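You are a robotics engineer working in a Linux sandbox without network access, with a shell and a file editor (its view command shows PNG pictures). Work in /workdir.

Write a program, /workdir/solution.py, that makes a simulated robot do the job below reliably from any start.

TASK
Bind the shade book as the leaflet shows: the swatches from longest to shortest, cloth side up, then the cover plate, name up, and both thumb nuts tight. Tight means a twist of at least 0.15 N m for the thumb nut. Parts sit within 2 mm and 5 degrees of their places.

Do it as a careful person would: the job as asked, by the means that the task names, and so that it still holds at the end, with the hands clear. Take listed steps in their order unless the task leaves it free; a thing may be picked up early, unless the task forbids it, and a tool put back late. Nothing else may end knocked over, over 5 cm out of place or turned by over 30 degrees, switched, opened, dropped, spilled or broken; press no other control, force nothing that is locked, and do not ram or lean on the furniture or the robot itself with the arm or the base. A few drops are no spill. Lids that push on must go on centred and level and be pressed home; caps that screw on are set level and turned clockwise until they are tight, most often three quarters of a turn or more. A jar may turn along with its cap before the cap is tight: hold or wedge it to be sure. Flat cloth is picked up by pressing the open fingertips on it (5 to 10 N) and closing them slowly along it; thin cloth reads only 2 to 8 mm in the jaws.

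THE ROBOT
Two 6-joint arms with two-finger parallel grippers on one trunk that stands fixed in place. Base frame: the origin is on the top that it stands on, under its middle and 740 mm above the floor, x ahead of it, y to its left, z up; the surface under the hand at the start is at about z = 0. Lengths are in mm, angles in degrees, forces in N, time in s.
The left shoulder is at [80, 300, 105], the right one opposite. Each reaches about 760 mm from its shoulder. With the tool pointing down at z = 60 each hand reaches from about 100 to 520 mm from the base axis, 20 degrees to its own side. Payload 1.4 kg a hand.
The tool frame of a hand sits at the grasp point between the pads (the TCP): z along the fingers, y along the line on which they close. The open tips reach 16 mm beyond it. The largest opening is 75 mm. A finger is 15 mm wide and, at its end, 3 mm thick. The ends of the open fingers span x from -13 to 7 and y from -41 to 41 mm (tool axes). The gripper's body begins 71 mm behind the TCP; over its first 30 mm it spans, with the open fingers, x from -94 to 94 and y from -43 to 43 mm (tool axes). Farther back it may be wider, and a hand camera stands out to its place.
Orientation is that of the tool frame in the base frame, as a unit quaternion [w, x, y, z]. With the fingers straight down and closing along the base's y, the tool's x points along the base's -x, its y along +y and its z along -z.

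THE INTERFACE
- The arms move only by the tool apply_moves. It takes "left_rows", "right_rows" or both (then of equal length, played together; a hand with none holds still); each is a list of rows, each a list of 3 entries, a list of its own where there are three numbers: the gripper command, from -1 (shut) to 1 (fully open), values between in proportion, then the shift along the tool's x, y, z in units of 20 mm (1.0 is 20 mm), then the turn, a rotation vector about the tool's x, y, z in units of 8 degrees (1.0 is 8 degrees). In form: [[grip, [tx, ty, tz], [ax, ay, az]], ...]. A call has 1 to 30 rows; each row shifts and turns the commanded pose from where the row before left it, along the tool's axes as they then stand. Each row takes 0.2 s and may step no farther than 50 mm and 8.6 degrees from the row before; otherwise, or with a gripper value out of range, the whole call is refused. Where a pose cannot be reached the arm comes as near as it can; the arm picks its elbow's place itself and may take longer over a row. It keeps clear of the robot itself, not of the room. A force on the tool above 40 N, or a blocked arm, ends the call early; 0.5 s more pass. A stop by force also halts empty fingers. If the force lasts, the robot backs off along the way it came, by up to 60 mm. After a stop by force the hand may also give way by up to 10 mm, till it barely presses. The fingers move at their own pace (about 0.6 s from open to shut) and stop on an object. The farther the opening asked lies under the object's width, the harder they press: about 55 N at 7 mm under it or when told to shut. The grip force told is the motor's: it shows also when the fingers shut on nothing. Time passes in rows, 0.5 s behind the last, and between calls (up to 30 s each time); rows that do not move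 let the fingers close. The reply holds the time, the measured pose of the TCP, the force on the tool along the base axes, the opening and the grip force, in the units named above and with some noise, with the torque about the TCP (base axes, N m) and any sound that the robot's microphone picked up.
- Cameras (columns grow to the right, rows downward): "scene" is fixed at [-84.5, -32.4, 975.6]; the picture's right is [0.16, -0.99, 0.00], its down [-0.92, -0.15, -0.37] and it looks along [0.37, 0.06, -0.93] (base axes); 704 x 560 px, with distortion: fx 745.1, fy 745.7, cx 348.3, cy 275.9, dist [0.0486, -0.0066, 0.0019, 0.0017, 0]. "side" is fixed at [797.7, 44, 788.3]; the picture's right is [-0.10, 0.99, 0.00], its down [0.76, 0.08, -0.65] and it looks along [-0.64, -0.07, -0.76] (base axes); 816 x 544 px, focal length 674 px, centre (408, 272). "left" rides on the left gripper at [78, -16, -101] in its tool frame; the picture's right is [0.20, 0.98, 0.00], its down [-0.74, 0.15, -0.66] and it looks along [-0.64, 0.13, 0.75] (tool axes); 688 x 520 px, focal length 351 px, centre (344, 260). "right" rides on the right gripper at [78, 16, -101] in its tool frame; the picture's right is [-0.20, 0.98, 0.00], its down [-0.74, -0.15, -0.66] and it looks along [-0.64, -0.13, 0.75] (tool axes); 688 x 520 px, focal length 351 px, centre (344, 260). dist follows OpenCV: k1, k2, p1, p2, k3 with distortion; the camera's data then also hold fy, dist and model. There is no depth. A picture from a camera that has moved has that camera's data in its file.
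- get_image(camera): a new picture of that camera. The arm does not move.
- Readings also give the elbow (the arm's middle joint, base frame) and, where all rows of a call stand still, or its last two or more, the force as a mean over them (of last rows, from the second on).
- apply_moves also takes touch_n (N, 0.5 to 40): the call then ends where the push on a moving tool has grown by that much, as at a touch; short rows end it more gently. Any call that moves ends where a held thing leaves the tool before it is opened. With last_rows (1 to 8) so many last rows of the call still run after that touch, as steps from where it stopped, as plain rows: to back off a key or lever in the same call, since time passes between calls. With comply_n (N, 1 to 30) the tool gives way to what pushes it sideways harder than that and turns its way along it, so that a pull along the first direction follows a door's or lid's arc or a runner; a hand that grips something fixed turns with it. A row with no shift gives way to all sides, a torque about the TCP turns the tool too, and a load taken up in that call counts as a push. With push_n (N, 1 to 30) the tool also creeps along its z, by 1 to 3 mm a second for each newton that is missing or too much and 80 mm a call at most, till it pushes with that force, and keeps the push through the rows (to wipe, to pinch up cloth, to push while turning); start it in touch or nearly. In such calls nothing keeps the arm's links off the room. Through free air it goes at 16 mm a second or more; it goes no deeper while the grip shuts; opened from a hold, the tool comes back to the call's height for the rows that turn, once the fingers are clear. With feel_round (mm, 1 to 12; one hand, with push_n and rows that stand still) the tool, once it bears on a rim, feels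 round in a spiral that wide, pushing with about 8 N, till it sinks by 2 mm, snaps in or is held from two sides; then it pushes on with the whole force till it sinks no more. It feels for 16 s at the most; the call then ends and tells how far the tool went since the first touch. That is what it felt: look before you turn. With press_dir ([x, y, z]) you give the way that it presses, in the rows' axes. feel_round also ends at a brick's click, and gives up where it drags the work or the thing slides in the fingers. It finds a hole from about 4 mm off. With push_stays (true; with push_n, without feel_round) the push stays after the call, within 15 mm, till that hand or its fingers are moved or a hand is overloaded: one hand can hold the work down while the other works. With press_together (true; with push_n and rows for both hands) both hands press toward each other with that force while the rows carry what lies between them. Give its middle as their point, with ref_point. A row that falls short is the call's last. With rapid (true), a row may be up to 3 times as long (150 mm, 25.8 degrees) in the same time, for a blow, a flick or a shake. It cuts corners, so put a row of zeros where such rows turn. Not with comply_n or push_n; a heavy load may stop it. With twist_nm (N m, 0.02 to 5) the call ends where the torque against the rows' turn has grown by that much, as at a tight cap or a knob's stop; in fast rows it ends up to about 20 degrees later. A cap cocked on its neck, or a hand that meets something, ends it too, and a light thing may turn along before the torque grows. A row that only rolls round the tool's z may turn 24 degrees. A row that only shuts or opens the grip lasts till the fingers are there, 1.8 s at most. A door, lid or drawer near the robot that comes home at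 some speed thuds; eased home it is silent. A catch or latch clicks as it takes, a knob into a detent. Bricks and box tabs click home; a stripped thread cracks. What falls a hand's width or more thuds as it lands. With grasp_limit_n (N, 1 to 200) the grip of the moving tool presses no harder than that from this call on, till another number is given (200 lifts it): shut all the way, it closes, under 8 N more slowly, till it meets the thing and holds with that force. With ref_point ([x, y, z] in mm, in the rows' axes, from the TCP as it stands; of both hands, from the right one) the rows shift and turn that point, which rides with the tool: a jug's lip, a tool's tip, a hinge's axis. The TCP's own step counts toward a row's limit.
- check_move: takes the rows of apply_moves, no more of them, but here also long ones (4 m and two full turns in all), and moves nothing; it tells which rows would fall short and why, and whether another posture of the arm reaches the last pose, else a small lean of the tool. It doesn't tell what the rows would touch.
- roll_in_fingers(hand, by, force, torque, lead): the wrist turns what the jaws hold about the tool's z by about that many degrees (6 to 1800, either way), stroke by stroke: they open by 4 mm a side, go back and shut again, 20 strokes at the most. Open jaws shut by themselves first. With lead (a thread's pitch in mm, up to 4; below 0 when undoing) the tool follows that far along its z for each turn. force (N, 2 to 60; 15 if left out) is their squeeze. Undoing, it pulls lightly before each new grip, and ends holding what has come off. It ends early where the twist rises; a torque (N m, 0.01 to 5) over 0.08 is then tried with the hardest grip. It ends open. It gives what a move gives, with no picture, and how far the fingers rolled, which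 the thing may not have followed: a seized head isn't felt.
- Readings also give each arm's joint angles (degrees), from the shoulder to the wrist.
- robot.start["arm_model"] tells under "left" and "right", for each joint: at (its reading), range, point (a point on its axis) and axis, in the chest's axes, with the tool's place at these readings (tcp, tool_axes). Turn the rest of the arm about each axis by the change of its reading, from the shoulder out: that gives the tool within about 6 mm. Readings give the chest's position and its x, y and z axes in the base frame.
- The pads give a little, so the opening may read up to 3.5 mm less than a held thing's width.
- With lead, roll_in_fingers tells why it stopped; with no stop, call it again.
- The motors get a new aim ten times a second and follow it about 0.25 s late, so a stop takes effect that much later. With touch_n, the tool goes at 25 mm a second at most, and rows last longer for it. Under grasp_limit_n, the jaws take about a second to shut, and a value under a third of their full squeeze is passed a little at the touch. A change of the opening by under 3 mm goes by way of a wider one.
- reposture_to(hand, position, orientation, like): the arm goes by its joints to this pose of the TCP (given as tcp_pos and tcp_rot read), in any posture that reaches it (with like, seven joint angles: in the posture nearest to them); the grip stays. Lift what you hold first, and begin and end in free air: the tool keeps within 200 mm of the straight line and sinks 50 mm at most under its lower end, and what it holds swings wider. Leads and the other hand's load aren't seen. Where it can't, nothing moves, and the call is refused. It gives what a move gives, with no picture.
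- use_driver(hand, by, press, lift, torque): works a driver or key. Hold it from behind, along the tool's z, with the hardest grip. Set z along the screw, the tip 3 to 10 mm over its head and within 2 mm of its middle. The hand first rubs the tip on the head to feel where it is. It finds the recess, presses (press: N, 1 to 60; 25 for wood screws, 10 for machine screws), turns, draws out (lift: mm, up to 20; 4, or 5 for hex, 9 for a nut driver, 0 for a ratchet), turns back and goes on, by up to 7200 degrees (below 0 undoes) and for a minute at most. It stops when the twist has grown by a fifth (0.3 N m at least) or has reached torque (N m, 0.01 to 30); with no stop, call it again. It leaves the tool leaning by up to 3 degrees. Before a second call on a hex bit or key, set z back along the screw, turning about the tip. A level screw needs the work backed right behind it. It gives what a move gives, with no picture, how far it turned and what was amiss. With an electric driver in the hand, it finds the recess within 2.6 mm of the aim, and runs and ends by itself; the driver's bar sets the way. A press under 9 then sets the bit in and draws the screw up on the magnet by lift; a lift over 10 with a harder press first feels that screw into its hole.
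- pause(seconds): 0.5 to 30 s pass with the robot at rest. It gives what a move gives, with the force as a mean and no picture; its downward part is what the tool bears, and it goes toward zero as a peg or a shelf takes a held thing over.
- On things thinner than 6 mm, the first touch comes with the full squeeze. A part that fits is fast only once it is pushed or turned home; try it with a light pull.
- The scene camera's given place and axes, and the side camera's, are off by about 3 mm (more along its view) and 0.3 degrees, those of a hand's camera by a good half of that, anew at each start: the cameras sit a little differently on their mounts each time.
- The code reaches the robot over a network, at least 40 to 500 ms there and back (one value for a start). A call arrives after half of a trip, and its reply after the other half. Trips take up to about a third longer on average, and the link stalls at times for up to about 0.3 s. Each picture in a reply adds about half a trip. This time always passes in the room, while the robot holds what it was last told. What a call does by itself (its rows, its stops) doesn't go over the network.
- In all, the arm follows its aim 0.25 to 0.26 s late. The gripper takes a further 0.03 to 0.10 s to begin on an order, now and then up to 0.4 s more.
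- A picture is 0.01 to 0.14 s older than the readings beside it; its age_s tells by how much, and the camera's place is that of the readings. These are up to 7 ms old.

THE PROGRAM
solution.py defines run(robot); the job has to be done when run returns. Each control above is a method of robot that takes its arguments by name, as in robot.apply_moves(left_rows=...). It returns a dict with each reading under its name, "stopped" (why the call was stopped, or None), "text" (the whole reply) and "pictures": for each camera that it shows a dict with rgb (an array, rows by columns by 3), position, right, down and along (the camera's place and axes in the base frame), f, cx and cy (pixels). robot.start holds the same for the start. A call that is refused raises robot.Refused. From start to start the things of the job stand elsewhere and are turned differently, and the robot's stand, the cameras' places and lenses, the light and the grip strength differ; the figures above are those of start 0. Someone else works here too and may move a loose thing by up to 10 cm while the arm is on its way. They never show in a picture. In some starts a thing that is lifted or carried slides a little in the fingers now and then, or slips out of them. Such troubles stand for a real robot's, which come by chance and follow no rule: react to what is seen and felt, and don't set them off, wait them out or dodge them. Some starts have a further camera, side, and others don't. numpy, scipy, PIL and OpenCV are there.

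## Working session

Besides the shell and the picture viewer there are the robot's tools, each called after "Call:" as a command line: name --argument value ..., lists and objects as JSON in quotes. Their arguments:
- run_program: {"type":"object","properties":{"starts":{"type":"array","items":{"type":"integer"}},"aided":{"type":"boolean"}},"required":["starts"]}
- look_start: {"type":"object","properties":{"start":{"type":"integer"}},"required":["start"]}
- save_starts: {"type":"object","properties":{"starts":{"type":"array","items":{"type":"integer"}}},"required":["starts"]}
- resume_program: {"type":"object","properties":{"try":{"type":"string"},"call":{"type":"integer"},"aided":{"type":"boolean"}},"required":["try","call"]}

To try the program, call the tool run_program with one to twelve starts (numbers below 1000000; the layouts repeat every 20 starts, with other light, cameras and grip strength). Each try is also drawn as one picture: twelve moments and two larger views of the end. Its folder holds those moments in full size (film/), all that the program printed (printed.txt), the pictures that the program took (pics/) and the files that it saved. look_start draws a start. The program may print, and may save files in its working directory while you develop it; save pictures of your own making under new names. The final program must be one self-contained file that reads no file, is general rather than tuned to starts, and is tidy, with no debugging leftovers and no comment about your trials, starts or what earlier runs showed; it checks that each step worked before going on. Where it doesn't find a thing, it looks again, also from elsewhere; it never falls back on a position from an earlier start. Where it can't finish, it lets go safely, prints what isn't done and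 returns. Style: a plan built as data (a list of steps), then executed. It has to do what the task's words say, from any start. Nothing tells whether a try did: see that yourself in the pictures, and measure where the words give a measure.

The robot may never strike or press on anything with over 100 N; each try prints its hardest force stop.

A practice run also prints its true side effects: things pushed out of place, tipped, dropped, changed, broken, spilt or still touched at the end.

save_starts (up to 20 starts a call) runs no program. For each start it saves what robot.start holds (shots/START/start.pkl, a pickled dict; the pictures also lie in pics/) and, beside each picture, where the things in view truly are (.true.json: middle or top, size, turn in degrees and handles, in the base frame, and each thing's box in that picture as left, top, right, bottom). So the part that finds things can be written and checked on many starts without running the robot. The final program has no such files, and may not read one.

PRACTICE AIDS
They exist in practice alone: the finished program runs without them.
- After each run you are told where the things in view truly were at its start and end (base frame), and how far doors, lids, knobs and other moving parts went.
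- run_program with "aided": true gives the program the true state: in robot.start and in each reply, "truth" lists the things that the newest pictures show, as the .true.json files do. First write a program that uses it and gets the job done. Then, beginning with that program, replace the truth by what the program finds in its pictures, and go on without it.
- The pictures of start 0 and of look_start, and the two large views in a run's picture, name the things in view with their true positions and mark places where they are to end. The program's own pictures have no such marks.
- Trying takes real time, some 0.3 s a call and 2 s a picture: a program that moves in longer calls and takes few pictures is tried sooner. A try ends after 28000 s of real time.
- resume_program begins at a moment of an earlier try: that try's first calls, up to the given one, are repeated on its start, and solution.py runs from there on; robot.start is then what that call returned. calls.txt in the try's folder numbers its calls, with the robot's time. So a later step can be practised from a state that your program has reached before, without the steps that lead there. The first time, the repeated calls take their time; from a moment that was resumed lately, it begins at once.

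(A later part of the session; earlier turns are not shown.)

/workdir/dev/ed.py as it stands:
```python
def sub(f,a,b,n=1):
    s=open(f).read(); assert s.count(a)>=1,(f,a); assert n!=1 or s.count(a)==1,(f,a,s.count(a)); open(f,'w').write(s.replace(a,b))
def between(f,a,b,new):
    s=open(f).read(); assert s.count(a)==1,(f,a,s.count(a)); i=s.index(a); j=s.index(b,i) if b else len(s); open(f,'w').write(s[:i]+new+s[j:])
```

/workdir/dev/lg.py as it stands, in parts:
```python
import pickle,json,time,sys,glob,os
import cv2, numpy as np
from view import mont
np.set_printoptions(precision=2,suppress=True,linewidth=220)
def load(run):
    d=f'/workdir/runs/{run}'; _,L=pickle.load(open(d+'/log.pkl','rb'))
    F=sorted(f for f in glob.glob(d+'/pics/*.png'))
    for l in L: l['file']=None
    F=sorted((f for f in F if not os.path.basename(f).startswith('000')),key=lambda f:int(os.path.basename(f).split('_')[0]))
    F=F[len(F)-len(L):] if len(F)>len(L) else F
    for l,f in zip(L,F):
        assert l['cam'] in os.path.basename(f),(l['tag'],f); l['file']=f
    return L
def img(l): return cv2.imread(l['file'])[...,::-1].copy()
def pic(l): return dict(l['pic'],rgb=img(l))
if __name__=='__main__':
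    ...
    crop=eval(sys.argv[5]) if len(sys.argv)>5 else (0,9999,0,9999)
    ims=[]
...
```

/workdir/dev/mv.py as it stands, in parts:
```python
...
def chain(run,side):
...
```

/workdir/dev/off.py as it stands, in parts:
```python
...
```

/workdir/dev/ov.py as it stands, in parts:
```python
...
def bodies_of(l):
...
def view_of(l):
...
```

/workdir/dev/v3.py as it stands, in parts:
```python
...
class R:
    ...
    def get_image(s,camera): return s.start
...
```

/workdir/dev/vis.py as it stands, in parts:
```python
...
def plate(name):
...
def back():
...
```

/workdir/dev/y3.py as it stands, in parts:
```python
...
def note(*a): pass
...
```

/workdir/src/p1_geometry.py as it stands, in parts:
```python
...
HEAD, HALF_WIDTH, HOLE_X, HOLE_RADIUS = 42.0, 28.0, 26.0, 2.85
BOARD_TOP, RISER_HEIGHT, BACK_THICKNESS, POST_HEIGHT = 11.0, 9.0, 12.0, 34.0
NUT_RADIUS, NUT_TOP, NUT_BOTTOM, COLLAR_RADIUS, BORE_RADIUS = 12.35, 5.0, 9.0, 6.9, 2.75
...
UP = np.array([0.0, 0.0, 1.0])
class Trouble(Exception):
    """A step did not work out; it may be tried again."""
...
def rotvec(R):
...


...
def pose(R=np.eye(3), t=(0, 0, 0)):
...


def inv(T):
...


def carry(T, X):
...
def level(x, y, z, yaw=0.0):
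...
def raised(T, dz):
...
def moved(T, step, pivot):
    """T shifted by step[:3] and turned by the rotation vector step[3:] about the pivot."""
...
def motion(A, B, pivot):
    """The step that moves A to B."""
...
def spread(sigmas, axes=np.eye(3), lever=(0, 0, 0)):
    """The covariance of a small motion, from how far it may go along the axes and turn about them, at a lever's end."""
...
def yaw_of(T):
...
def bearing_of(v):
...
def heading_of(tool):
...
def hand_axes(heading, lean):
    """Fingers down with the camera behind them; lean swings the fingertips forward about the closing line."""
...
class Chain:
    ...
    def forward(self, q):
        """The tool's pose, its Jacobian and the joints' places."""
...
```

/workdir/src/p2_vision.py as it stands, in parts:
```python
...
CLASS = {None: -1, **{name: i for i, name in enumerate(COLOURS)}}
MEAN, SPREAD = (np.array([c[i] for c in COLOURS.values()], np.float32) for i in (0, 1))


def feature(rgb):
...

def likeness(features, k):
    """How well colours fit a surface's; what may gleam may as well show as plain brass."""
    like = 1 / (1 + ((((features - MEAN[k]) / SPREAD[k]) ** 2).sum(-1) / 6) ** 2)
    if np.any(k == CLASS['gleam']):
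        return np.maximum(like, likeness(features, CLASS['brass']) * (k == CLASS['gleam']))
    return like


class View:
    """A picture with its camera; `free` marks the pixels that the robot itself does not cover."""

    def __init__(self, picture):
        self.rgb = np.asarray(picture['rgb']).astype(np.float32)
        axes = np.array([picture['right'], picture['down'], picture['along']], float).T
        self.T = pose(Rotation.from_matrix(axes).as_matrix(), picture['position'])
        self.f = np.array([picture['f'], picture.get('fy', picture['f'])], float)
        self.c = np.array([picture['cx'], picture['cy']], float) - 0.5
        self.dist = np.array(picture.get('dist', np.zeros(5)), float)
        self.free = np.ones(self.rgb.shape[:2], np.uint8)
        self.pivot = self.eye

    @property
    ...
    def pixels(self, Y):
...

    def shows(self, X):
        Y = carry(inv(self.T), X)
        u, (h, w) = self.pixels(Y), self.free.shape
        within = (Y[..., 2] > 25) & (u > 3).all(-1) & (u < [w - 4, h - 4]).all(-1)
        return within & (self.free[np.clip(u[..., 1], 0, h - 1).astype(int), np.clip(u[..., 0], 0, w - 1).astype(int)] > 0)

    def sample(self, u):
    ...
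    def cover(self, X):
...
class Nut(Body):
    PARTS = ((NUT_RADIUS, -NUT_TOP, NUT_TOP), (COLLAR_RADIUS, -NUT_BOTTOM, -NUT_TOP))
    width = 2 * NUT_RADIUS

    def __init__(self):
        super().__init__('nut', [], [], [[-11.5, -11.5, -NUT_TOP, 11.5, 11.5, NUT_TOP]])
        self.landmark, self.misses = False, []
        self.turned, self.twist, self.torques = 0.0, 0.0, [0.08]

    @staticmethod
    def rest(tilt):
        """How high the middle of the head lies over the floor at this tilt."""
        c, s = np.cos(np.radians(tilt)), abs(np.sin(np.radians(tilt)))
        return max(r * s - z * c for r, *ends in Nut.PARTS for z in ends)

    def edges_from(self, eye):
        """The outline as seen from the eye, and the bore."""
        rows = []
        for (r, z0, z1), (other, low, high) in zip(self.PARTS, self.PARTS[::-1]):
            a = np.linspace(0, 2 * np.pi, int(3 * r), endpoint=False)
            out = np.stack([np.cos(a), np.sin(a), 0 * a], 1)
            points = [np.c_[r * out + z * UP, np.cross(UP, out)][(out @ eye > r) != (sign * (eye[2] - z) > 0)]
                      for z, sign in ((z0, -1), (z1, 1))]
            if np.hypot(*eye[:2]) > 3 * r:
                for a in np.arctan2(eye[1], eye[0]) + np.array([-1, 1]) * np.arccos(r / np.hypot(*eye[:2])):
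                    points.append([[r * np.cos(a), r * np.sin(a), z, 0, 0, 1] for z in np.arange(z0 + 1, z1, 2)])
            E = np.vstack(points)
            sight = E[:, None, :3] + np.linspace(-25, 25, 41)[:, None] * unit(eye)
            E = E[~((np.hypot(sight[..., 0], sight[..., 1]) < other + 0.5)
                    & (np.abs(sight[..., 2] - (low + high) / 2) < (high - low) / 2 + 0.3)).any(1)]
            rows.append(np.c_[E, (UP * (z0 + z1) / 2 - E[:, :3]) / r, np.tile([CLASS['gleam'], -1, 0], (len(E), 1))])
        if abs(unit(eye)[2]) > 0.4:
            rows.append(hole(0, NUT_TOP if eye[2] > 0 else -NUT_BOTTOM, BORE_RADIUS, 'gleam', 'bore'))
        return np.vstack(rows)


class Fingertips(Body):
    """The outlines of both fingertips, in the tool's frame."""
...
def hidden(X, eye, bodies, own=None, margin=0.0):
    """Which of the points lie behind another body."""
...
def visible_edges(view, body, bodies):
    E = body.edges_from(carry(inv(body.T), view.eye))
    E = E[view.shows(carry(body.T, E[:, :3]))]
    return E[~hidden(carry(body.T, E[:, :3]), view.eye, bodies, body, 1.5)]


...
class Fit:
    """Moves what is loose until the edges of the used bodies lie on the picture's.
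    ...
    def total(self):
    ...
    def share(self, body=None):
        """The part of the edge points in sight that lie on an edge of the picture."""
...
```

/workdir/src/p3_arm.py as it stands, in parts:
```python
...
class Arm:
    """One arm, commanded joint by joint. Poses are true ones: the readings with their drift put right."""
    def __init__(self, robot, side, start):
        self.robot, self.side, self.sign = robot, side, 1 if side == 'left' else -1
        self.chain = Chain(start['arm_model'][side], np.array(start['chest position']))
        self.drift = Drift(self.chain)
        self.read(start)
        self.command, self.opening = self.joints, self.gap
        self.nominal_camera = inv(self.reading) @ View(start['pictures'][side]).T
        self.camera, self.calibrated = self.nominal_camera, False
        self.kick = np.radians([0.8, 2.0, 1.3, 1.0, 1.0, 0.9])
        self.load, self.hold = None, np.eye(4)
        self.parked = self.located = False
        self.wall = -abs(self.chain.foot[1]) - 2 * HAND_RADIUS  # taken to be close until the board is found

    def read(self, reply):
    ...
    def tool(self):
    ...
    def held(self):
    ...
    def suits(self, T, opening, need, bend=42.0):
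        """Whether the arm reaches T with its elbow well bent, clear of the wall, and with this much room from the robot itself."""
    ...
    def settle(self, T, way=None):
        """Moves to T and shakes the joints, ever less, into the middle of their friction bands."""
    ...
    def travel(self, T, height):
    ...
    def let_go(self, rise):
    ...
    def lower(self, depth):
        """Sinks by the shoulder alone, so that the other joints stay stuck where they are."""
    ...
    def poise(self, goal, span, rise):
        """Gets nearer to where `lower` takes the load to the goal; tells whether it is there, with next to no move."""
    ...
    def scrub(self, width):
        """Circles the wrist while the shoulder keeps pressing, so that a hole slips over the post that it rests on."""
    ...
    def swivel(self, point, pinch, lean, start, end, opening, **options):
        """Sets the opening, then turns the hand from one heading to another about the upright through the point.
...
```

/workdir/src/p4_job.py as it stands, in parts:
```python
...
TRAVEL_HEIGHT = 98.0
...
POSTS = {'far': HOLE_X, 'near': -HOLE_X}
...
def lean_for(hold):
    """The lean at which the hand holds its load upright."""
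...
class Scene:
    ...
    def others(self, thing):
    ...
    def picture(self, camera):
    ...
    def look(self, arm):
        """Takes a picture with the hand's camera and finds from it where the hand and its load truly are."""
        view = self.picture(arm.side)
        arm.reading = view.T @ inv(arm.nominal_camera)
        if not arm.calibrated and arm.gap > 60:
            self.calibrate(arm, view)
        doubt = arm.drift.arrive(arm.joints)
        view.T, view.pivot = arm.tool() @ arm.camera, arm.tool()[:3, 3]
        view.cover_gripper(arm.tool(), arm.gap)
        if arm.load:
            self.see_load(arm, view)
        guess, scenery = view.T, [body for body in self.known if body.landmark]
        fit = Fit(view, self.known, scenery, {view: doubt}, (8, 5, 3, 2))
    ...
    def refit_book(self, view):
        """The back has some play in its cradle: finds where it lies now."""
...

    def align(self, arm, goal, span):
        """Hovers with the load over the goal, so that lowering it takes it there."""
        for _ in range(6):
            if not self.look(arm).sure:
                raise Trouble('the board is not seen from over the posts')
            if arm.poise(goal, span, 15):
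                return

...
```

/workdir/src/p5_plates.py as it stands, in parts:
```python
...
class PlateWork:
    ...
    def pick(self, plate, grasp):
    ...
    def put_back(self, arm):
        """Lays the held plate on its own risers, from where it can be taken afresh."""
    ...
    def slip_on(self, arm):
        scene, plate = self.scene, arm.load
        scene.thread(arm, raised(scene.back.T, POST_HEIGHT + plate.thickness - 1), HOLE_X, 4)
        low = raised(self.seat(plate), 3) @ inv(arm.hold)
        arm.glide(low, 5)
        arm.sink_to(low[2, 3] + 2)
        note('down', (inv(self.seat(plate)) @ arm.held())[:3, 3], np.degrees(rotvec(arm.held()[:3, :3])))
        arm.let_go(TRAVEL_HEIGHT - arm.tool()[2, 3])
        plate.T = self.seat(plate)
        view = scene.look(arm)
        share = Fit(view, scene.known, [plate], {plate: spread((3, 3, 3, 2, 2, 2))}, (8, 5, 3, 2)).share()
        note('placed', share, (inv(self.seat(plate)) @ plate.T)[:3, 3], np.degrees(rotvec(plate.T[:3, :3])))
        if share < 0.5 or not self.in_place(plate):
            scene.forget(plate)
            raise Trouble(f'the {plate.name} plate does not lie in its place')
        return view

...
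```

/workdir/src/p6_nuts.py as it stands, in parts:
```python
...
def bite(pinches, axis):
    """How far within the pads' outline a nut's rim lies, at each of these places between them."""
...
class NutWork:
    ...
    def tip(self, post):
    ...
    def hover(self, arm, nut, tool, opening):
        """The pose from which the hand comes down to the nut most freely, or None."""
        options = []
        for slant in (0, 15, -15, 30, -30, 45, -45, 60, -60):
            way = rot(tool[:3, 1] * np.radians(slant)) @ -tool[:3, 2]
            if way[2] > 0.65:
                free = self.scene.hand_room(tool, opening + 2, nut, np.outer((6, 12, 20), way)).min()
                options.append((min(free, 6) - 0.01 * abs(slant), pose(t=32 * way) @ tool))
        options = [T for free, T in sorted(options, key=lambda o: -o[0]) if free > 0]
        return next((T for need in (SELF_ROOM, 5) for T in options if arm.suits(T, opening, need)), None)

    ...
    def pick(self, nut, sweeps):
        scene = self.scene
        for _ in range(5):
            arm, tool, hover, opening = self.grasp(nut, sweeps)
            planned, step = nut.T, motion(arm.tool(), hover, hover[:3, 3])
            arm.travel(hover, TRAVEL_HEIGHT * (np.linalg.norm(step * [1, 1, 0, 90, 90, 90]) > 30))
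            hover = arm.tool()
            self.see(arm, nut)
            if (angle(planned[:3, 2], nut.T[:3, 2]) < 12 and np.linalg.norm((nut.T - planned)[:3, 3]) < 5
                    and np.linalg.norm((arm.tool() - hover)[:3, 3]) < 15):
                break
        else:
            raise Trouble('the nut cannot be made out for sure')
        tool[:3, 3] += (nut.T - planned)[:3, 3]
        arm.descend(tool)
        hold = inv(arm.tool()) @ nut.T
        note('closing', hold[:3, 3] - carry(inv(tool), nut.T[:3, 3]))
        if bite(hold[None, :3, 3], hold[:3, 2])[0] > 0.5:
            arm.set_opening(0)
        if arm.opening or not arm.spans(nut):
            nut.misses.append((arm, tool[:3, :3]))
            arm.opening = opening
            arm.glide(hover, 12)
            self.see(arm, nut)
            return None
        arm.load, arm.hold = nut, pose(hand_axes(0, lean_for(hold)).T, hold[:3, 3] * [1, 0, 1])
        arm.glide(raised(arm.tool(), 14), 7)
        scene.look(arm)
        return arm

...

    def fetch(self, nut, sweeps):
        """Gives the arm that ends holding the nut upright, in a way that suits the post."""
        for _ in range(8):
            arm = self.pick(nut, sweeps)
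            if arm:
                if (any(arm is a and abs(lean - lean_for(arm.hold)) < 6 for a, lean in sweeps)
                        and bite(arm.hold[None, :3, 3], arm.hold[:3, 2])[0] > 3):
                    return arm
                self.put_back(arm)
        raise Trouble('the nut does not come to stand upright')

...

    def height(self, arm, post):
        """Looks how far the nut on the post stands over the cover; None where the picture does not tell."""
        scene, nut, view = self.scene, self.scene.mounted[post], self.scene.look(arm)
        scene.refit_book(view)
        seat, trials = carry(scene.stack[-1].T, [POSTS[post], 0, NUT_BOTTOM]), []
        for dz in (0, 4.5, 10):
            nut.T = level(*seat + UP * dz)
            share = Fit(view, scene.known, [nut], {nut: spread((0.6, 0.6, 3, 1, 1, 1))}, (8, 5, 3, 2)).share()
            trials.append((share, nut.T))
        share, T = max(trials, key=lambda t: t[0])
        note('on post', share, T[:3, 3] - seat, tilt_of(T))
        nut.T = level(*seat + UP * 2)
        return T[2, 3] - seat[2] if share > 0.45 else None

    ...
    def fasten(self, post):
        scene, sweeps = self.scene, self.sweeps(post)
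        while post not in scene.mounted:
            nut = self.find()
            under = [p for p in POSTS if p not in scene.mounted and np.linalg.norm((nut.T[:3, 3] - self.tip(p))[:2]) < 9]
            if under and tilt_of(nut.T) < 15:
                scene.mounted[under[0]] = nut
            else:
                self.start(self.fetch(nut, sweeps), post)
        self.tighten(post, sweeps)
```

```bash
cd /workdir/dev; cat > z6.py <<'E'
from off import *
for run in sys.argv[1:]:
    L=load(run); S=pickle.load(open(sorted(glob.glob(f'/workdir/runs/{run}/state_*.pkl'))[0],'rb'))['start']
    for side in('right','left'):
        a=Arm(None,side,S); D=[]
        for l in L:
            if l['cam']==side and l['r']:
                a.read(l['r']); v=View(dict(l['pic'],rgb=np.zeros((2,2,3)))); T=inv(a.reading)@v.T@inv(a.nominal_camera)
                D.append(np.r_[T[:3,3],np.degrees(rotvec(T[:3,:3]))])
        D=np.array(D); print(run,side,len(D),'median',np.median(D,0),'mad',1.48*np.median(np.abs(D-np.median(D,0)),0))
print(S['left_tcp_pos'],S['left_tcp_rot'],{k:v for k,v in S['pictures']['left'].items() if k!='rgb'})
E
python3 z6.py 021_start10{0,1,2,3,4,5,6,7,8,9} 018_start99 018_start91 017_start76
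```

```text
021_start100 right 61 median [-0.05  0.07  0.05 -0.06  0.05 -0.11] mad [0.37 0.31 0.18 0.05 0.06 0.06]
021_start100 left 33 median [ 0.19  0.14  0.03 -0.04 -0.   -0.08] mad [0.29 0.19 0.21 0.04 0.05 0.06]
021_start101 right 39 median [-0.    0.13 -0.12 -0.08  0.05 -0.01] mad [0.37 0.4  0.2  0.11 0.07 0.04]
021_start101 left 21 median [-0.03  0.19  0.29  0.01 -0.04 -0.1 ] mad [0.22 0.22 0.1  0.04 0.08 0.04]
021_start102 right 22 median [ 0.07 -0.24  0.48  0.06  0.06 -0.06] mad [0.24 0.33 0.17 0.06 0.06 0.04]
021_start102 left 39 median [-0.02  0.01 -0.48  0.04 -0.01 -0.06] mad [0.25 0.24 0.22 0.06 0.04 0.05]
021_start103 right 37 median [ 0.01 -0.47  0.02  0.02  0.03  0.  ] mad [0.3  0.21 0.17 0.06 0.07 0.06]
021_start103 left 17 median [-0.32 -0.12  0.15 -0.07  0.04  0.02] mad [0.24 0.17 0.12 0.05 0.03 0.02]
021_start104 right 35 median [-0.44 -0.16  0.    0.06  0.09  0.06] mad [0.37 0.36 0.23 0.04 0.05 0.03]
021_start104 left 16 median [-0.19 -0.19 -0.15 -0.05 -0.04  0.03] mad [0.19 0.19 0.16 0.08 0.06 0.06]
021_start105 right 16 median [-0.33 -0.25 -0.2  -0.02 -0.01  0.  ] mad [0.37 0.21 0.21 0.03 0.05 0.04]
021_start105 left 58 median [-0.34 -0.27 -0.07  0.01 -0.01 -0.06] mad [0.6  0.57 0.19 0.05 0.07 0.05]
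021_start106 right 32 median [ 0.12  0.01  0.05 -0.01  0.    0.02] mad [0.26 0.47 0.22 0.05 0.05 0.06]
021_start106 left 17 median [-0.26  0.03 -0.48  0.02 -0.05 -0.08] mad [0.18 0.27 0.14 0.06 0.03 0.04]
021_start107 right 74 median [-0.21  0.83 -0.24 -0.07 -0.   -0.01] mad [0.19 0.3  0.2  0.06 0.05 0.04]
021_start107 left 53 median [-0.63  1.46  0.5   0.02 -0.08 -0.02] mad [0.22 0.51 0.37 0.07 0.06 0.04]
021_start108 right 16 median [-0.08 -0.13  0.36 -0.02 -0.01 -0.07] mad [0.39 0.19 0.28 0.06 0.05 0.06]
021_start108 left 41 median [-0.25  0.17  0.2  -0.01  0.04 -0.03] mad [0.27 0.23 0.22 0.05 0.04 0.05]
021_start109 right 28 median [-0.04 -0.24  0.22 -0.03  0.06  0.02] mad [0.17 0.27 0.17 0.09 0.06 0.05]
021_start109 left 36 median [-0.41  0.02 -0.39  0.02  0.   -0.05] mad [0.21 0.24 0.25 0.08 0.06 0.05]
018_start99 right 22 median [-0.14  0.17 -0.17 -0.   -0.04  0.05] mad [0.3  0.33 0.14 0.07 0.09 0.04]
018_start99 left 66 median [-0.12  0.49  0.29  0.01 -0.05  0.02] mad [0.28 0.57 0.21 0.06 0.06 0.06]
018_start91 right 43 median [ 0.26 -0.    0.02  0.01  0.11 -0.03] mad [0.42 0.19 0.19 0.08 0.06 0.03]
018_start91 left 18 median [ 0.05 -0.29  0.42 -0.09  0.01 -0.1 ] mad [0.31 0.28 0.16 0.1  0.04 0.05]
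017_start76 right 50 median [ 0.36 -0.22  0.09  0.05  0.05  0.03] mad [0.45 0.25 0.21 0.07 0.06 0.06]
017_start76 left 20 median [-0.14  0.01  0.43 -0.02 -0.    0.02] mad [0.35 0.25 0.17 0.06 0.12 0.06]
[397.9, 293.5, 114.0] [-0.004, -0.003, 1.0, -0.007] {'position': array([322.2, 279.2, 216.7]), 'right': array([-0.21,  0.98, -0.01]), 'down': array([0.74, 0.17, 0.65]), 'along': array([ 0.64,  0.13, -0.76]), 'f': 350.7, 'cx': 344.0, 'cy': 260.0, 'age_s': 0.082}
```

```bash
cd /workdir/dev; cat > z7.py <<'E'
from off import *
run,side=sys.argv[1:3]
L=load(run); S=pickle.load(open(sorted(glob.glob(f'/workdir/runs/{run}/state_*.pkl'))[0],'rb'))['start']
a=Arm(None,side,S)
for i,l in enumerate(L):
    if l['cam']==side and l['r']:
        a.read(l['r']); v=View(dict(l['pic'],rgb=np.zeros((2,2,3)))); C=v.T@inv(a.nominal_camera); F=a.chain.forward(a.joints)[0]
        print(i,round(l['r']['t']),a.reading[:3,3].round(),round(heading_of(a.reading)),'cam-tcp',(C-a.reading)[:3,3],'fk-tcp',(F-a.reading)[:3,3],'fk-cam',(F-C)[:3,3],a.gap)
E
python3 z7.py 021_start105 left | awk 'NR%2==1'
```

```text
6 71 [405. 362.  86.] 0 cam-tcp [ 0.11 -0.04  0.21] fk-tcp [0.56 0.2  0.29] fk-cam [0.45 0.24 0.08] 75.1
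8 89 [404.  82.  78.] -2 cam-tcp [ 0.16 -0.14  0.05] fk-tcp [ 0.35  0.09 -0.55] fk-cam [ 0.19  0.23 -0.6 ] 54.9
10 117 [404.  91.  97.] -2 cam-tcp [0.33 0.01 2.51] fk-tcp [ 0.4  -0.36  0.4 ] fk-cam [ 0.07 -0.37 -2.1 ] 74.9
12 134 [405.  82.  79.] -3 cam-tcp [ 0.07 -0.19 -0.  ] fk-tcp [-0.09 -0.31 -0.29] fk-cam [-0.16 -0.12 -0.28] 54.8
14 142 [407.  82.  74.] -2 cam-tcp [ 0.17 -0.3   0.33] fk-tcp [ 0.21 -0.24  0.15] fk-cam [ 0.04  0.06 -0.17] 54.8
16 163 [441. 269.  58.] -2 cam-tcp [0.27 0.01 0.25] fk-tcp [ 0.32 -0.09 -0.21] fk-cam [ 0.06 -0.11 -0.46] 75.0
18 183 [410.  82.  80.] -2 cam-tcp [ 0.11 -0.1   0.29] fk-tcp [ 0.38  0.26 -0.22] fk-cam [ 0.27  0.36 -0.5 ] 55.0
20 202 [408.  84.  92.] -2 cam-tcp [-0.1  -0.   -0.02] fk-tcp [ 0.07 -0.22 -0.32] fk-cam [ 0.17 -0.21 -0.31] 75.1
22 224 [409.  83.  77.] -2 cam-tcp [-0.1  -0.31  0.69] fk-tcp [-0.13 -0.22 -0.1 ] fk-cam [-0.02  0.09 -0.79] 54.7
24 240 [410.  83.  96.] -1 cam-tcp [-0.16  0.38  0.36] fk-tcp [ 0.25  0.27 -0.4 ] fk-cam [ 0.41 -0.11 -0.76] 74.5
26 259 [408.  81.  83.] -2 cam-tcp [-0.1  -0.07  0.08] fk-tcp [0.36 0.21 0.06] fk-cam [ 0.46  0.28 -0.02] 54.4
28 272 [408.  82.  96.] -3 cam-tcp [-0.59  0.66 -0.11] fk-tcp [ 0.42  0.34 -0.15] fk-cam [ 1.01 -0.31 -0.04] 74.8
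30 290 [406.  82.  80.] -3 cam-tcp [-0.04  0.16  0.03] fk-tcp [-0.11 -0.06  0.15] fk-cam [-0.07 -0.22  0.12] 55.0
32 308 [405.  87.  93.] -2 cam-tcp [-0.17 -0.03  0.37] fk-tcp [ 0.27 -0.35 -0.12] fk-cam [ 0.44 -0.32 -0.5 ] 74.9
44 449 [259. -14.  42.] -62 cam-tcp [-0.32 -1.19  0.19] fk-tcp [ 0.33  0.48 -0.45] fk-cam [ 0.65  1.67 -0.65] 23.2
46 462 [438.  82.  84.] -32 cam-tcp [ 0.16 -1.    0.05] fk-tcp [-0.   -0.26 -0.06] fk-cam [-0.17  0.75 -0.12] 23.2
48 498 [438.  81.  87.] -32 cam-tcp [-0.02 -1.1   0.23] fk-tcp [ 0.27 -0.24  0.56] fk-cam [0.29 0.86 0.33] 23.1
50 516 [438.  82.  87.] -32 cam-tcp [-0.17 -1.03 -0.01] fk-tcp [ 0.03 -0.06 -0.37] fk-cam [ 0.2   0.98 -0.36] 23.1
52 529 [438.  82.  87.] -33 cam-tcp [ 0.28 -1.24  0.34] fk-tcp [-0.04 -0.23  0.27] fk-cam [-0.32  1.01 -0.07] 23.1
54 557 [438.  81.  87.] -32 cam-tcp [ 0.51 -0.64  0.01] fk-tcp [ 0.15 -0.25 -0.  ] fk-cam [-0.37  0.39 -0.02] 23.1
56 567 [438.  82.  87.] -32 cam-tcp [ 0.19 -1.26 -0.13] fk-tcp [ 0.5  -0.24 -0.31] fk-cam [ 0.31  1.03 -0.19] 23.1
58 608 [267. -10.  62.] -60 cam-tcp [-0.02 -1.29  0.43] fk-tcp [ 0.26  0.19 -0.4 ] fk-cam [ 0.28  1.48 -0.83] 43.2
62 654 [ 159. -191.   36.] -26 cam-tcp [ 0.39 -1.1   0.51] fk-tcp [ 0.14 -0.41  0.25] fk-cam [-0.24  0.68 -0.26] 23.1
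64 688 [434.  79.  96.] 27 cam-tcp [-0.33  0.6  -0.03] fk-tcp [ 0.38  0.1  -0.46] fk-cam [ 0.71 -0.5  -0.43] 43.0
68 974 [255.  -4.  57.] -62 cam-tcp [-0.02 -1.97  0.25] fk-tcp [ 0.73 -0.01  0.27] fk-cam [0.75 1.97 0.02] 42.0
70 986 [384.  83.  86.] -36 cam-tcp [ 0.21 -1.08  0.41] fk-tcp [ 0.04 -0.3   0.19] fk-cam [-0.17  0.78 -0.22] 22.9
72 998 [389.  82.  87.] -36 cam-tcp [ 0.57 -1.26  0.16] fk-tcp [ 0.47 -0.26 -0.26] fk-cam [-0.09  1.   -0.42] 22.9
74 1036 [382.  81.  92.] 24 cam-tcp [-0.45  0.32  0.2 ] fk-tcp [ 0.23 -0.25 -0.56] fk-cam [ 0.68 -0.57 -0.76] 42.8
76 1296 [434.  80.  97.] 28 cam-tcp [-0.21  0.49 -0.01] fk-tcp [ 0.53 -0.15 -0.26] fk-cam [ 0.74 -0.64 -0.24] 42.3
```

```bash
cd /workdir; cat > solution.py <<'E'
def run(robot):
    r=robot.get_image(camera='left')
    print([k for k in r], r['text'][:600])
E
```

```text
(no output)
```

Call:
resume_program --try "021_start105" --call 254

```text
start 105: the program ran to its end; ended at 519 s after 1 calls; force stops 0; side effects: shade nut1 is still touched; picture: runs/025_start105/film.png
truly, at the start (base frame, mm): blue swatch middle [337.0, -110.0, 22.0], turned -90.0 degrees; red swatch middle [348.0, 360.0, 22.0], turned -90.0 degrees; green swatch middle [359.0, 180.0, 22.0], turned -90.0 degrees; black swatch middle [405.0, 270.0, 22.0], turned -90.0 degrees; yellow swatch middle [416.0, -20.0, 22.0], turned -90.0 degrees; pink swatch middle [256.0, -20.0, 22.0], turned -90.0 degrees; teal swatch middle [247.0, 270.0, 22.0], turned -90.0 degrees; cover plate middle [424.0, -200.0, 22.0], turned -90.0 degrees; thumb nut middle [161.0, -198.0, 7.0], turned 123.0 degrees; thumb nut middle [158.0, -257.0, 7.0], turned -28.0 degrees; shade book back middle [335.0, 80.0, 34.0],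 turned -90.0 degrees; shade book board middle [340.0, 80.0, 10.0], turned -90.0 degrees; shade book leaflet middle [615.0, 80.0, 133.0], turned -90.0 degrees
truly, at the end (base frame, mm): blue swatch middle [338.0, 80.0, 24.0], turned -90.0 degrees; red swatch middle [348.0, 80.0, 27.0], turned -89.0 degrees; green swatch middle [359.0, 81.0, 30.0], turned -90.0 degrees; black swatch middle [370.0, 81.0, 33.0], turned -90.0 degrees; yellow swatch middle [382.0, 80.0, 36.0], turned -90.0 degrees; pink swatch middle [392.0, 81.0, 39.0], turned -90.0 degrees; teal swatch middle [403.0, 81.0, 42.0], turned -90.0 degrees; cover plate middle [414.0, 81.0, 46.0], turned -89.0 degrees; thumb nut middle [161.0, -198.0, 7.0], turned 123.0 degrees; thumb nut middle [439.0, 79.0, 77.0], turned 70.0 degrees; shade book back middle [335.0, 80.0, 34.0], turned -90.0 degrees; shade book board middle [340.0, 80.0, 10.0], turned -90.0 degrees; shade book leaflet middle [615.0, 80.0, 133.0], turned -90.0 degrees
['stopped', 'text', 'taken', 'pictures'] taken
```

```bash
cd /workdir/src; PYTHONPATH=../dev python3 - <<'E'
from ed import *
# 1 one source of readings
sub('p3_arm.py','''        self.nominal_camera = inv(self.reading) @ View(start['pictures'][side]).T
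        self.camera, self.calibrated = self.nominal_camera, False
''','''        self.camera, self.calibrated = inv(self.reading) @ View(start['pictures'][side]).T, False
''')
sub('p4_job.py','''        view = self.picture(arm.side)
        arm.reading = view.T @ inv(arm.nominal_camera)
''','''        arm.read(self.robot.pause(seconds=0.5))
        view = self.picture(arm.side)
''')
# 2 the goal follows the book
between('p4_job.py','    def align(self, arm, goal, span):',None,'''    def align(self, arm, meet, span, holds):
        """Hovers with the load over a pose in the back's frame, so that lowering it takes it there; gives that pose."""
        for _ in range(6):
            view = self.look(arm)
            if not view.sure:
                raise Trouble('the board is not seen from over the posts')
            if not holds():
                raise Trouble(f'the {arm.load.name} has slid in the fingers')
            self.refit_book(view)
            if arm.poise(self.back.T @ meet, span, 15):
                break
        return self.back.T @ meet

    def thread(self, arm, meet, span, sunk, holds):
        """Slips the load over the posts, whose tips it reaches at the pose `meet` in the back's frame, by more than `sunk`.

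        `holds` tells whether the load still lies in the fingers well enough for that.
        """
        arm.travel(raised(self.back.T @ meet, 16) @ inv(arm.hold), TRAVEL_HEIGHT + 4)
        for _ in range(4):
            goal = self.align(arm, meet, span, holds)
            arm.lower(arm.held()[2, 3] - goal[2, 3] + 11)
            for width in (1.5, 3.0, None):
                note('in', (inv(goal) @ arm.held())[:3, 3], np.degrees(rotvec(arm.held()[:3, :3])))
                if arm.held()[2, 3] < goal[2, 3] - sunk:
                    return
                if width:
                    arm.scrub(width)
            arm.settle(raised(goal, 16) @ inv(arm.hold))
        raise Trouble(f'the {arm.load.name} does not go on')
''')
sub('p5_plates.py',"        scene.thread(arm, raised(scene.back.T, POST_HEIGHT + plate.thickness - 1), HOLE_X, 4)\n",
"""        meet = level(0, 0, POST_HEIGHT + plate.thickness - 1)
        scene.thread(arm, meet, HOLE_X, 4, lambda: arm.suits(raised(scene.back.T @ meet, 12) @ inv(arm.hold), plate.width, 0, 36))
""")
between('p6_nuts.py','    def fetch(self, nut, sweeps):','    def height(','''    @staticmethod
    def ready(arm, sweeps):
        """Whether the arm holds the nut firmly, and upright at a lean that suits the post."""
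        return (any(arm is a and -3.5 < lean_for(arm.hold) - lean < 6 for a, lean in sweeps)
                and bite(arm.hold[None, :3, 3], arm.hold[:3, 2])[0] > 2.5)

    def fetch(self, nut, sweeps):
        """Gives the arm that ends holding the nut ready for the post."""
        for _ in range(8):
            arm = self.pick(nut, sweeps)
            if arm:
                if self.ready(arm, sweeps):
                    return arm
                self.put_back(arm)
        raise Trouble('the nut does not come to stand upright')

    def start(self, arm, post, sweeps):
        """Sets the held nut on the post and gives it its first turn."""
        scene, heading = self.scene, bearing_of(self.tip(post)[:2] - arm.chain.foot)
        arm.hold = pose(hand_axes(0, lean_for(arm.hold)).T, arm.hold[:3, 3])
        meet = level(POSTS[post], 0, POST_HEIGHT + NUT_BOTTOM - 1, heading - yaw_of(scene.back.T))
        scene.thread(arm, meet, 0, 1.5, lambda: self.ready(arm, sweeps))
        scene.mounted[post], arm.load = arm.load, None
        arm.swivel(self.tip(post) + UP, arm.hold[:3, 3], lean_for(arm.hold), heading_of(arm.tool()), heading - 45, 0)
        note('started', arm.held()[:3, 3] - self.tip(post))
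        arm.let_go(28)

''')
sub('p6_nuts.py',"self.start(self.fetch(nut, sweeps), post)","self.start(self.fetch(nut, sweeps), post, sweeps)")
# 4 the nut must be in sight from the hover pose
sub('p6_nuts.py','''        """The pose from which the hand comes down to the nut most freely, or None."""
        options = []
''','''        """The pose from which the hand sees the nut and comes down to it most freely, or None."""
        options = []
''')
sub('p6_nuts.py','''            if way[2] > 0.65:
''','''            eye = (tool @ arm.camera)[:3, 3] + 32 * way
            if way[2] > 0.65 and not hidden(nut.T[None, :3, 3] + UP * 2, eye, self.scene.others(nut))[0]:
''')
sub('p6_nuts.py','''                break
        else:
            raise Trouble('the nut cannot be made out for sure')
''','''                break
            if np.linalg.norm((nut.T - planned)[:3, 3]) < 2:
                nut.misses.append((arm, tool[:3, :3]))
        else:
            raise Trouble('the nut cannot be made out for sure')
''')
E
grep -n "def pick" -A22 p6_nuts.py
```

```text
180:    def pick(self, nut, sweeps):
181-        scene = self.scene
182-        for _ in range(5):
183-            arm, tool, hover, opening = self.grasp(nut, sweeps)
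184-            planned, step = nut.T, motion(arm.tool(), hover, hover[:3, 3])
185-            arm.travel(hover, TRAVEL_HEIGHT * (np.linalg.norm(step * [1, 1, 0, 90, 90, 90]) > 30))
186-            hover = arm.tool()
187-            self.see(arm, nut)
188-            if (angle(planned[:3, 2], nut.T[:3, 2]) < 12 and np.linalg.norm((nut.T - planned)[:3, 3]) < 5
189-                    and np.linalg.norm((arm.tool() - hover)[:3, 3]) < 15):
190-                break
191-            if np.linalg.norm((nut.T - planned)[:3, 3]) < 2:
192-                nut.misses.append((arm, tool[:3, :3]))
193-        else:
194-            raise Trouble('the nut cannot be made out for sure')
195-        tool[:3, 3] += (nut.T - planned)[:3, 3]
196-        arm.descend(tool)
197-        hold = inv(arm.tool()) @ nut.T
198-        note('closing', hold[:3, 3] - carry(inv(tool), nut.T[:3, 3]))
199-        if bite(hold[None, :3, 3], hold[:3, 2])[0] > 0.5:
200-            arm.set_opening(0)
201-        if arm.opening or not arm.spans(nut):
202-            nut.misses.append((arm, tool[:3, :3]))
```

```bash
cd /workdir/dev; cat > z8.py <<'E'
from ov import *
out={}
for run,ps in [('021_start109',range(2,64))]+[(f'021_start{s}',range(3,45,4)) for s in (100,101,102,103,104,106,108,110,111)]:
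    L=load(run)
    for p in ps:
        l=L[p]
        if 'tool' not in l: continue
        B=bodies_of(l); v=view_of(l); used=[b for b in B if b.name not in('nut',l['load'])]
        v.T=moved(v.T,np.r_[0.8,-0.8,0.6,np.radians([0.2,-0.2,0.2])],v.pivot); T0=l['T']
        f=Fit(v,B,used,{v:spread((2,2,2,.6,.6,.6))},(8,5,3,2)); out[run,p]=(f.share(),f.total(),motion(T0,v.T,v.pivot)[:3])
pickle.dump(out,open(sys.argv[1],'wb'))
E
python3 z8.py a.pkl; cd ../src;  PYTHONPATH=../dev python3 - <<'E'
from ed import *
between('p2_vision.py','def likeness(','class View','''def likeness(features, k):
    """How well colours fit a surface's; what may gleam may as well show as plain brass, and glare may burn out wood."""
    like = 1 / (1 + ((((features - MEAN[k]) / SPREAD[k]) ** 2).sum(-1) / 6) ** 2)
    if np.any(k == CLASS['gleam']):
        return np.maximum(like, likeness(features, CLASS['brass']) * (k == CLASS['gleam']))
    return np.maximum(like, 0.5 * ((features[..., 2] > GLARE) & np.isin(k, (CLASS['wood'], CLASS['riser']))))


''')
sub('p2_vision.py',"for i in (0, 1))\n","for i in (0, 1))\nGLARE = 5.45  # the log brightness from which colours fade to white\n")
sub('p2_vision.py','''    E = E[view.shows(carry(body.T, E[:, :3]))]
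''','''    E = E[view.shows(carry(body.T, E[:, :3]), view.legible)]
''')
sub('p2_vision.py','''    def shows(self, X):
        Y = carry(inv(self.T), X)
        u, (h, w) = self.pixels(Y), self.free.shape
        within = (Y[..., 2] > 25) & (u > 3).all(-1) & (u < [w - 4, h - 4]).all(-1)
        return within & (self.free[np.clip(u[..., 1], 0, h - 1).astype(int), np.clip(u[..., 0], 0, w - 1).astype(int)] > 0)
''','''    def shows(self, X, where=1):
        Y = carry(inv(self.T), X)
        u, (h, w) = self.pixels(Y), self.free.shape
        within = (Y[..., 2] > 25) & (u > 3).all(-1) & (u < [w - 4, h - 4]).all(-1)
        return within & ((self.free & where)[np.clip(u[..., 1], 0, h - 1).astype(int), np.clip(u[..., 0], 0, w - 1).astype(int)] > 0)
''')
sub('p2_vision.py','''    """A picture with its camera; `free` marks the pixels that the robot itself does not cover."""''','''    """A picture with its camera; `free` marks the pixels that the robot does not cover, `legible` those not lost in glare."""''')
sub('p2_vision.py','''        self.pivot = self.eye
''','''        self.legible = cv2.dilate((feature(self.rgb)[..., 2] < GLARE).astype(np.uint8), np.ones((9, 9), np.uint8))
        self.pivot = self.eye
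''')
E
cd ../dev; python3 z8.py b.pkl; cat > z9.py <<'E'
import pickle,sys,numpy as np
np.set_printoptions(precision=2,suppress=True)
a,b=(pickle.load(open(f,'rb')) for f in sys.argv[1:3])
for k in a:
    if abs(a[k][0]-b[k][0])>0.07 or np.abs(a[k][2]-b[k][2]).max()>0.3 or b[k][0]<0.55: print(k,'%.2f %.0f -> %.2f %.0f'%(*a[k][:2],*b[k][:2]),a[k][2],b[k][2])
print(np.mean([a[k][0] for k in a]),np.mean([b[k][0] for k in a]))
E
python3 z9.py a.pkl b.pkl
```

```text
('021_start109', 6) 0.74 217 -> 0.86 225 [-0.02 -0.02  0.04] [ 0.02 -0.   -0.03]
('021_start109', 7) 0.66 177 -> 0.75 169 [-0.19 -0.14  0.23] [-0.24 -0.18  0.28]
('021_start109', 8) 0.74 266 -> 0.87 267 [-0.04  0.05 -0.02] [-0.24  0.13 -0.02]
('021_start109', 9) 0.70 251 -> 0.86 256 [-0.08 -0.08  0.04] [-0.29  0.    0.04]
('021_start109', 10) 0.70 377 -> 0.78 374 [-0.39 -0.08  0.06] [-0.4  -0.09  0.06]
('021_start109', 11) 0.79 308 -> 0.88 315 [ 0.02  0.05 -0.02] [ 0.04  0.03 -0.02]
('021_start109', 12) 0.72 195 -> 0.83 209 [-0.1  -1.79 -0.89] [-0.13 -1.68 -0.83]
('021_start109', 13) 0.65 289 -> 0.73 304 [ 0.13 -0.51 -0.14] [ 0.14 -0.51 -0.14]
('021_start109', 14) 0.71 159 -> 0.88 167 [-0.15 -0.14  0.08] [-0.22 -0.08  0.07]
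('021_start109', 15) 0.58 128 -> 0.86 153 [ 0.41 -2.13 -1.35] [ 0.52 -2.08 -1.56]
('021_start109', 16) 0.62 136 -> 0.83 161 [ 0.58 -1.99 -1.4 ] [ 0.59 -1.97 -1.38]
('021_start109', 17) 0.66 250 -> 0.81 275 [ 0.25 -0.22 -0.34] [ 0.25 -0.11 -0.41]
('021_start109', 27) 0.54 191 -> 0.62 184 [-0.25 -0.39 -0.06] [-0.26 -0.39 -0.02]
('021_start109', 28) 0.47 67 -> 0.79 88 [ 1.87 -1.22 -0.62] [-0.96  0.02 -0.63]
('021_start109', 29) 0.46 70 -> 0.79 98 [ 1.6  -1.75  0.11] [-0.65 -0.15 -0.02]
('021_start109', 30) 0.39 74 -> 0.48 67 [ 1.42 -0.22  0.34] [ 1.42 -0.17  0.33]
('021_start109', 31) 0.41 146 -> 0.52 148 [-1.11 -0.09 -0.53] [-1.13 -0.09 -0.49]
('021_start109', 32) 0.44 64 -> 0.76 92 [-0.47  0.51 -0.22] [-0.44  0.51 -0.24]
('021_start109', 33) 0.41 63 -> 0.82 97 [-0.17  0.68  0.19] [-0.37  0.71  0.29]
('021_start109', 34) 0.43 88 -> 0.51 83 [ 0.8  -1.88  1.73] [ 1.03 -2.46  1.2 ]
('021_start109', 35) 0.48 169 -> 0.57 163 [-0.78 -0.07 -0.57] [-0.79 -0.07 -0.57]
('021_start109', 36) 0.41 57 -> 0.75 84 [-0.12  0.02 -0.39] [-0.67  0.37 -0.47]
('021_start109', 37) 0.47 69 -> 0.79 93 [ 1.83 -3.02 -0.29] [-1.15 -1.31 -0.45]
('021_start109', 38) 0.42 87 -> 0.50 82 [ 0.62 -2.03  1.72] [ 0.67 -2.09  1.47]
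('021_start109', 39) 0.47 170 -> 0.38 105 [-1.33 -0.16 -0.73] [ 1.22 -0.21 -0.43]
('021_start109', 40) 0.46 68 -> 0.75 91 [-0.47  0.09 -0.01] [-0.39  0.08 -0.02]
('021_start109', 41) 0.45 69 -> 0.79 98 [-0.24  0.03 -0.06] [-0.29  0.04 -0.03]
('021_start109', 42) 0.70 222 -> 0.86 246 [-0.7  -0.15  0.59] [-0.73 -0.17  0.6 ]
('021_start109', 57) 0.21 20 -> 0.30 19 [-0.01 -0.39  0.99] [-0.   -0.39  1.  ]
('021_start109', 59) 0.19 16 -> 0.21 16 [ 0.71 -0.27  0.96] [ 0.71 -0.27  0.96]
('021_start109', 60) 0.46 133 -> 0.58 169 [-0.74  0.73  0.24] [-0.39  0.33  0.32]
('021_start109', 61) 0.47 138 -> 0.48 141 [-0.27  0.42 -0.36] [-0.68  0.25  0.01]
('021_start109', 63) 0.42 105 -> 0.52 108 [-1.93 -2.02  0.53] [-2.25 -2.05  0.32]
('021_start103', 43) 0.74 192 -> 0.82 213 [ 0.03 -0.16  0.08] [-0.02 -0.18  0.07]
('021_start108', 35) 0.81 118 -> 0.89 128 [ 0.07  0.17 -0.19] [ 0.07  0.17 -0.2 ]
('021_start108', 43) 0.75 181 -> 0.90 217 [ 2.22 -0.14 -0.72] [ 0.09  0.04 -0.3 ]
0.8228746995971818 0.86100896401238
```

```bash
cd /workdir/dev; python3 ov.py 3 021_start109:30,39,57,59,61,63; grep -E "\|p(5[5-9]|6[0-3])\|" ../runs/021_start109/out.txt | grep -v "stroke\|resync\|CHECK" | cut -c1-200
```

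```text
[327|p55|686s] nut spot [173.05 -49.95   9.  ] 399.96
[330|p56|694s]   look r  [166.2 -70.1  74.6] d [-0.  -1.3 -0.8] [-0.2 -0.1 -0.1] sd [0.19 0.26 0.34] boa238/255 blu18/22 red13/17 gre9/11
[330|p56|694s] nut 1.0 [171.54 -49.04   8.88] 0.03 27.72
[332|p56|702s] grasp 12.29 left [175.71 -49.04  18.63] lean 15.0 heading 180.0 bank 0.0 pinch [-1.5  0.  10.5] 42.0 own 38.69478092157239 free 3.0085177772427194 hover [ -8.28   0.   -30.91]
[335|p57|714s]   look l UNSURE [172.5 -47.   50.5] d [ 0.  -0.1  0.1] [-0. -0.  0.] sd [0.53 0.32 0.95] boa13/75 blu3/16
[335|p57|714s] nut 0.91 [166.37 -50.76   8.95] 0.13 -167.26
[336|p57|714s] grasp 12.23 left [170.54 -50.76  18.71] lean 15.0 heading 180.0 bank 0.0 pinch [-1.5  0.  10.5] 42.0 own 33.55834778503446 free 3.0857731767157084 hover [  0.   0. -32.]
[338|p58|721s]   look l UNSURE [174.7 -49.   49. ] d [-0.7 -1.   0.8] [-0.1  0.  -0.1] sd [0.41 0.27 0.64] boa15/75 blu4/18
[338|p58|721s] nut 0.92 [167.49 -49.75   9.5 ] 2.41 164.88
[339|p58|725s] closing [-0.08  1.12 -0.81]
[342|p59|727s]   look l UNSURE [168.8 -46.8  31. ] d [ 0.4 -0.2 -0.2] [0. 0. 0.] sd [0.48 0.29 0.74] boa12/71 blu4/18 held 0.97 [-1.1  0.1 10. ] 17.0 gap 22.4
[345|p60|737s]   look l  [386.9 -10.4  88.4] d [-0.8  0.9 -0.5] [ 0.1 -0.1  0.1] sd [0.13 0.18 0.28] boa102/207 pos3/21 yel6/9 pin18/23 tea19/23 held 0.88 [-1.   0.1 10. ] 16.6 gap 22.4
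[345|p60|737s] hover [ 4.6  -2.86 -0.  ] 14.08 [0.55 0.29 0.07]
[347|p61|741s]   look l  [388.3 -11.3  85.7] d [-1.2 -0.6 -0.3] [ 0.1  0.  -0. ] sd [0.15 0.19 0.28] boa96/211 pos7/15 pin16/22 tea18/23 held 0.94 [-1.   0.2 10. ] 16.1 gap 22.4
[347|p61|741s] hover [ 3.01 -1.8  -0.  ] 11.54 [-0.75 -1.02  0.26]
[355|p62|750s]   look l  [391.7 -12.4  86.2] d [ 0.7  1.1 -0.1] [ 0.  -0.1  0. ] sd [0.14 0.19 0.23] boa157/218 pos6/23 pin14/18 tea19/23 cov4/9 held 0.97 [-1.   0.2  9.9] 15.7 gap 22.4
[355|p62|750s] hover [-0.56 -0.75 -0.  ] 12.11 [-0.89 -2.54  0.22]
[360|p62|756s] in [-0.74  0.15 -2.15] [  0.46  -0.99 -43.22]
[362|p62|760s] started [ 0.61 -0.97  5.52]
[369|p63|775s]   look l UNSURE [390.1 -14.8 102.1] d [-1.5 -0.7  0.1] [-0.1 -0.1  0. ] sd [0.18 0.21 0.38] boa56/168 pos2/14 pin12/17 tea18/23 cov8/15
[369|p63|775s] book [0.02 0.66 0.  ] 0.0
[369|p63|775s] on post 0.84 [ 0.44 -0.43  3.89] 0.11
[444|p63|998s] STOP apply_moves stopped in row 12 (left hand): the torque grew by the amount asked; the commanded pose is now the measured one
```

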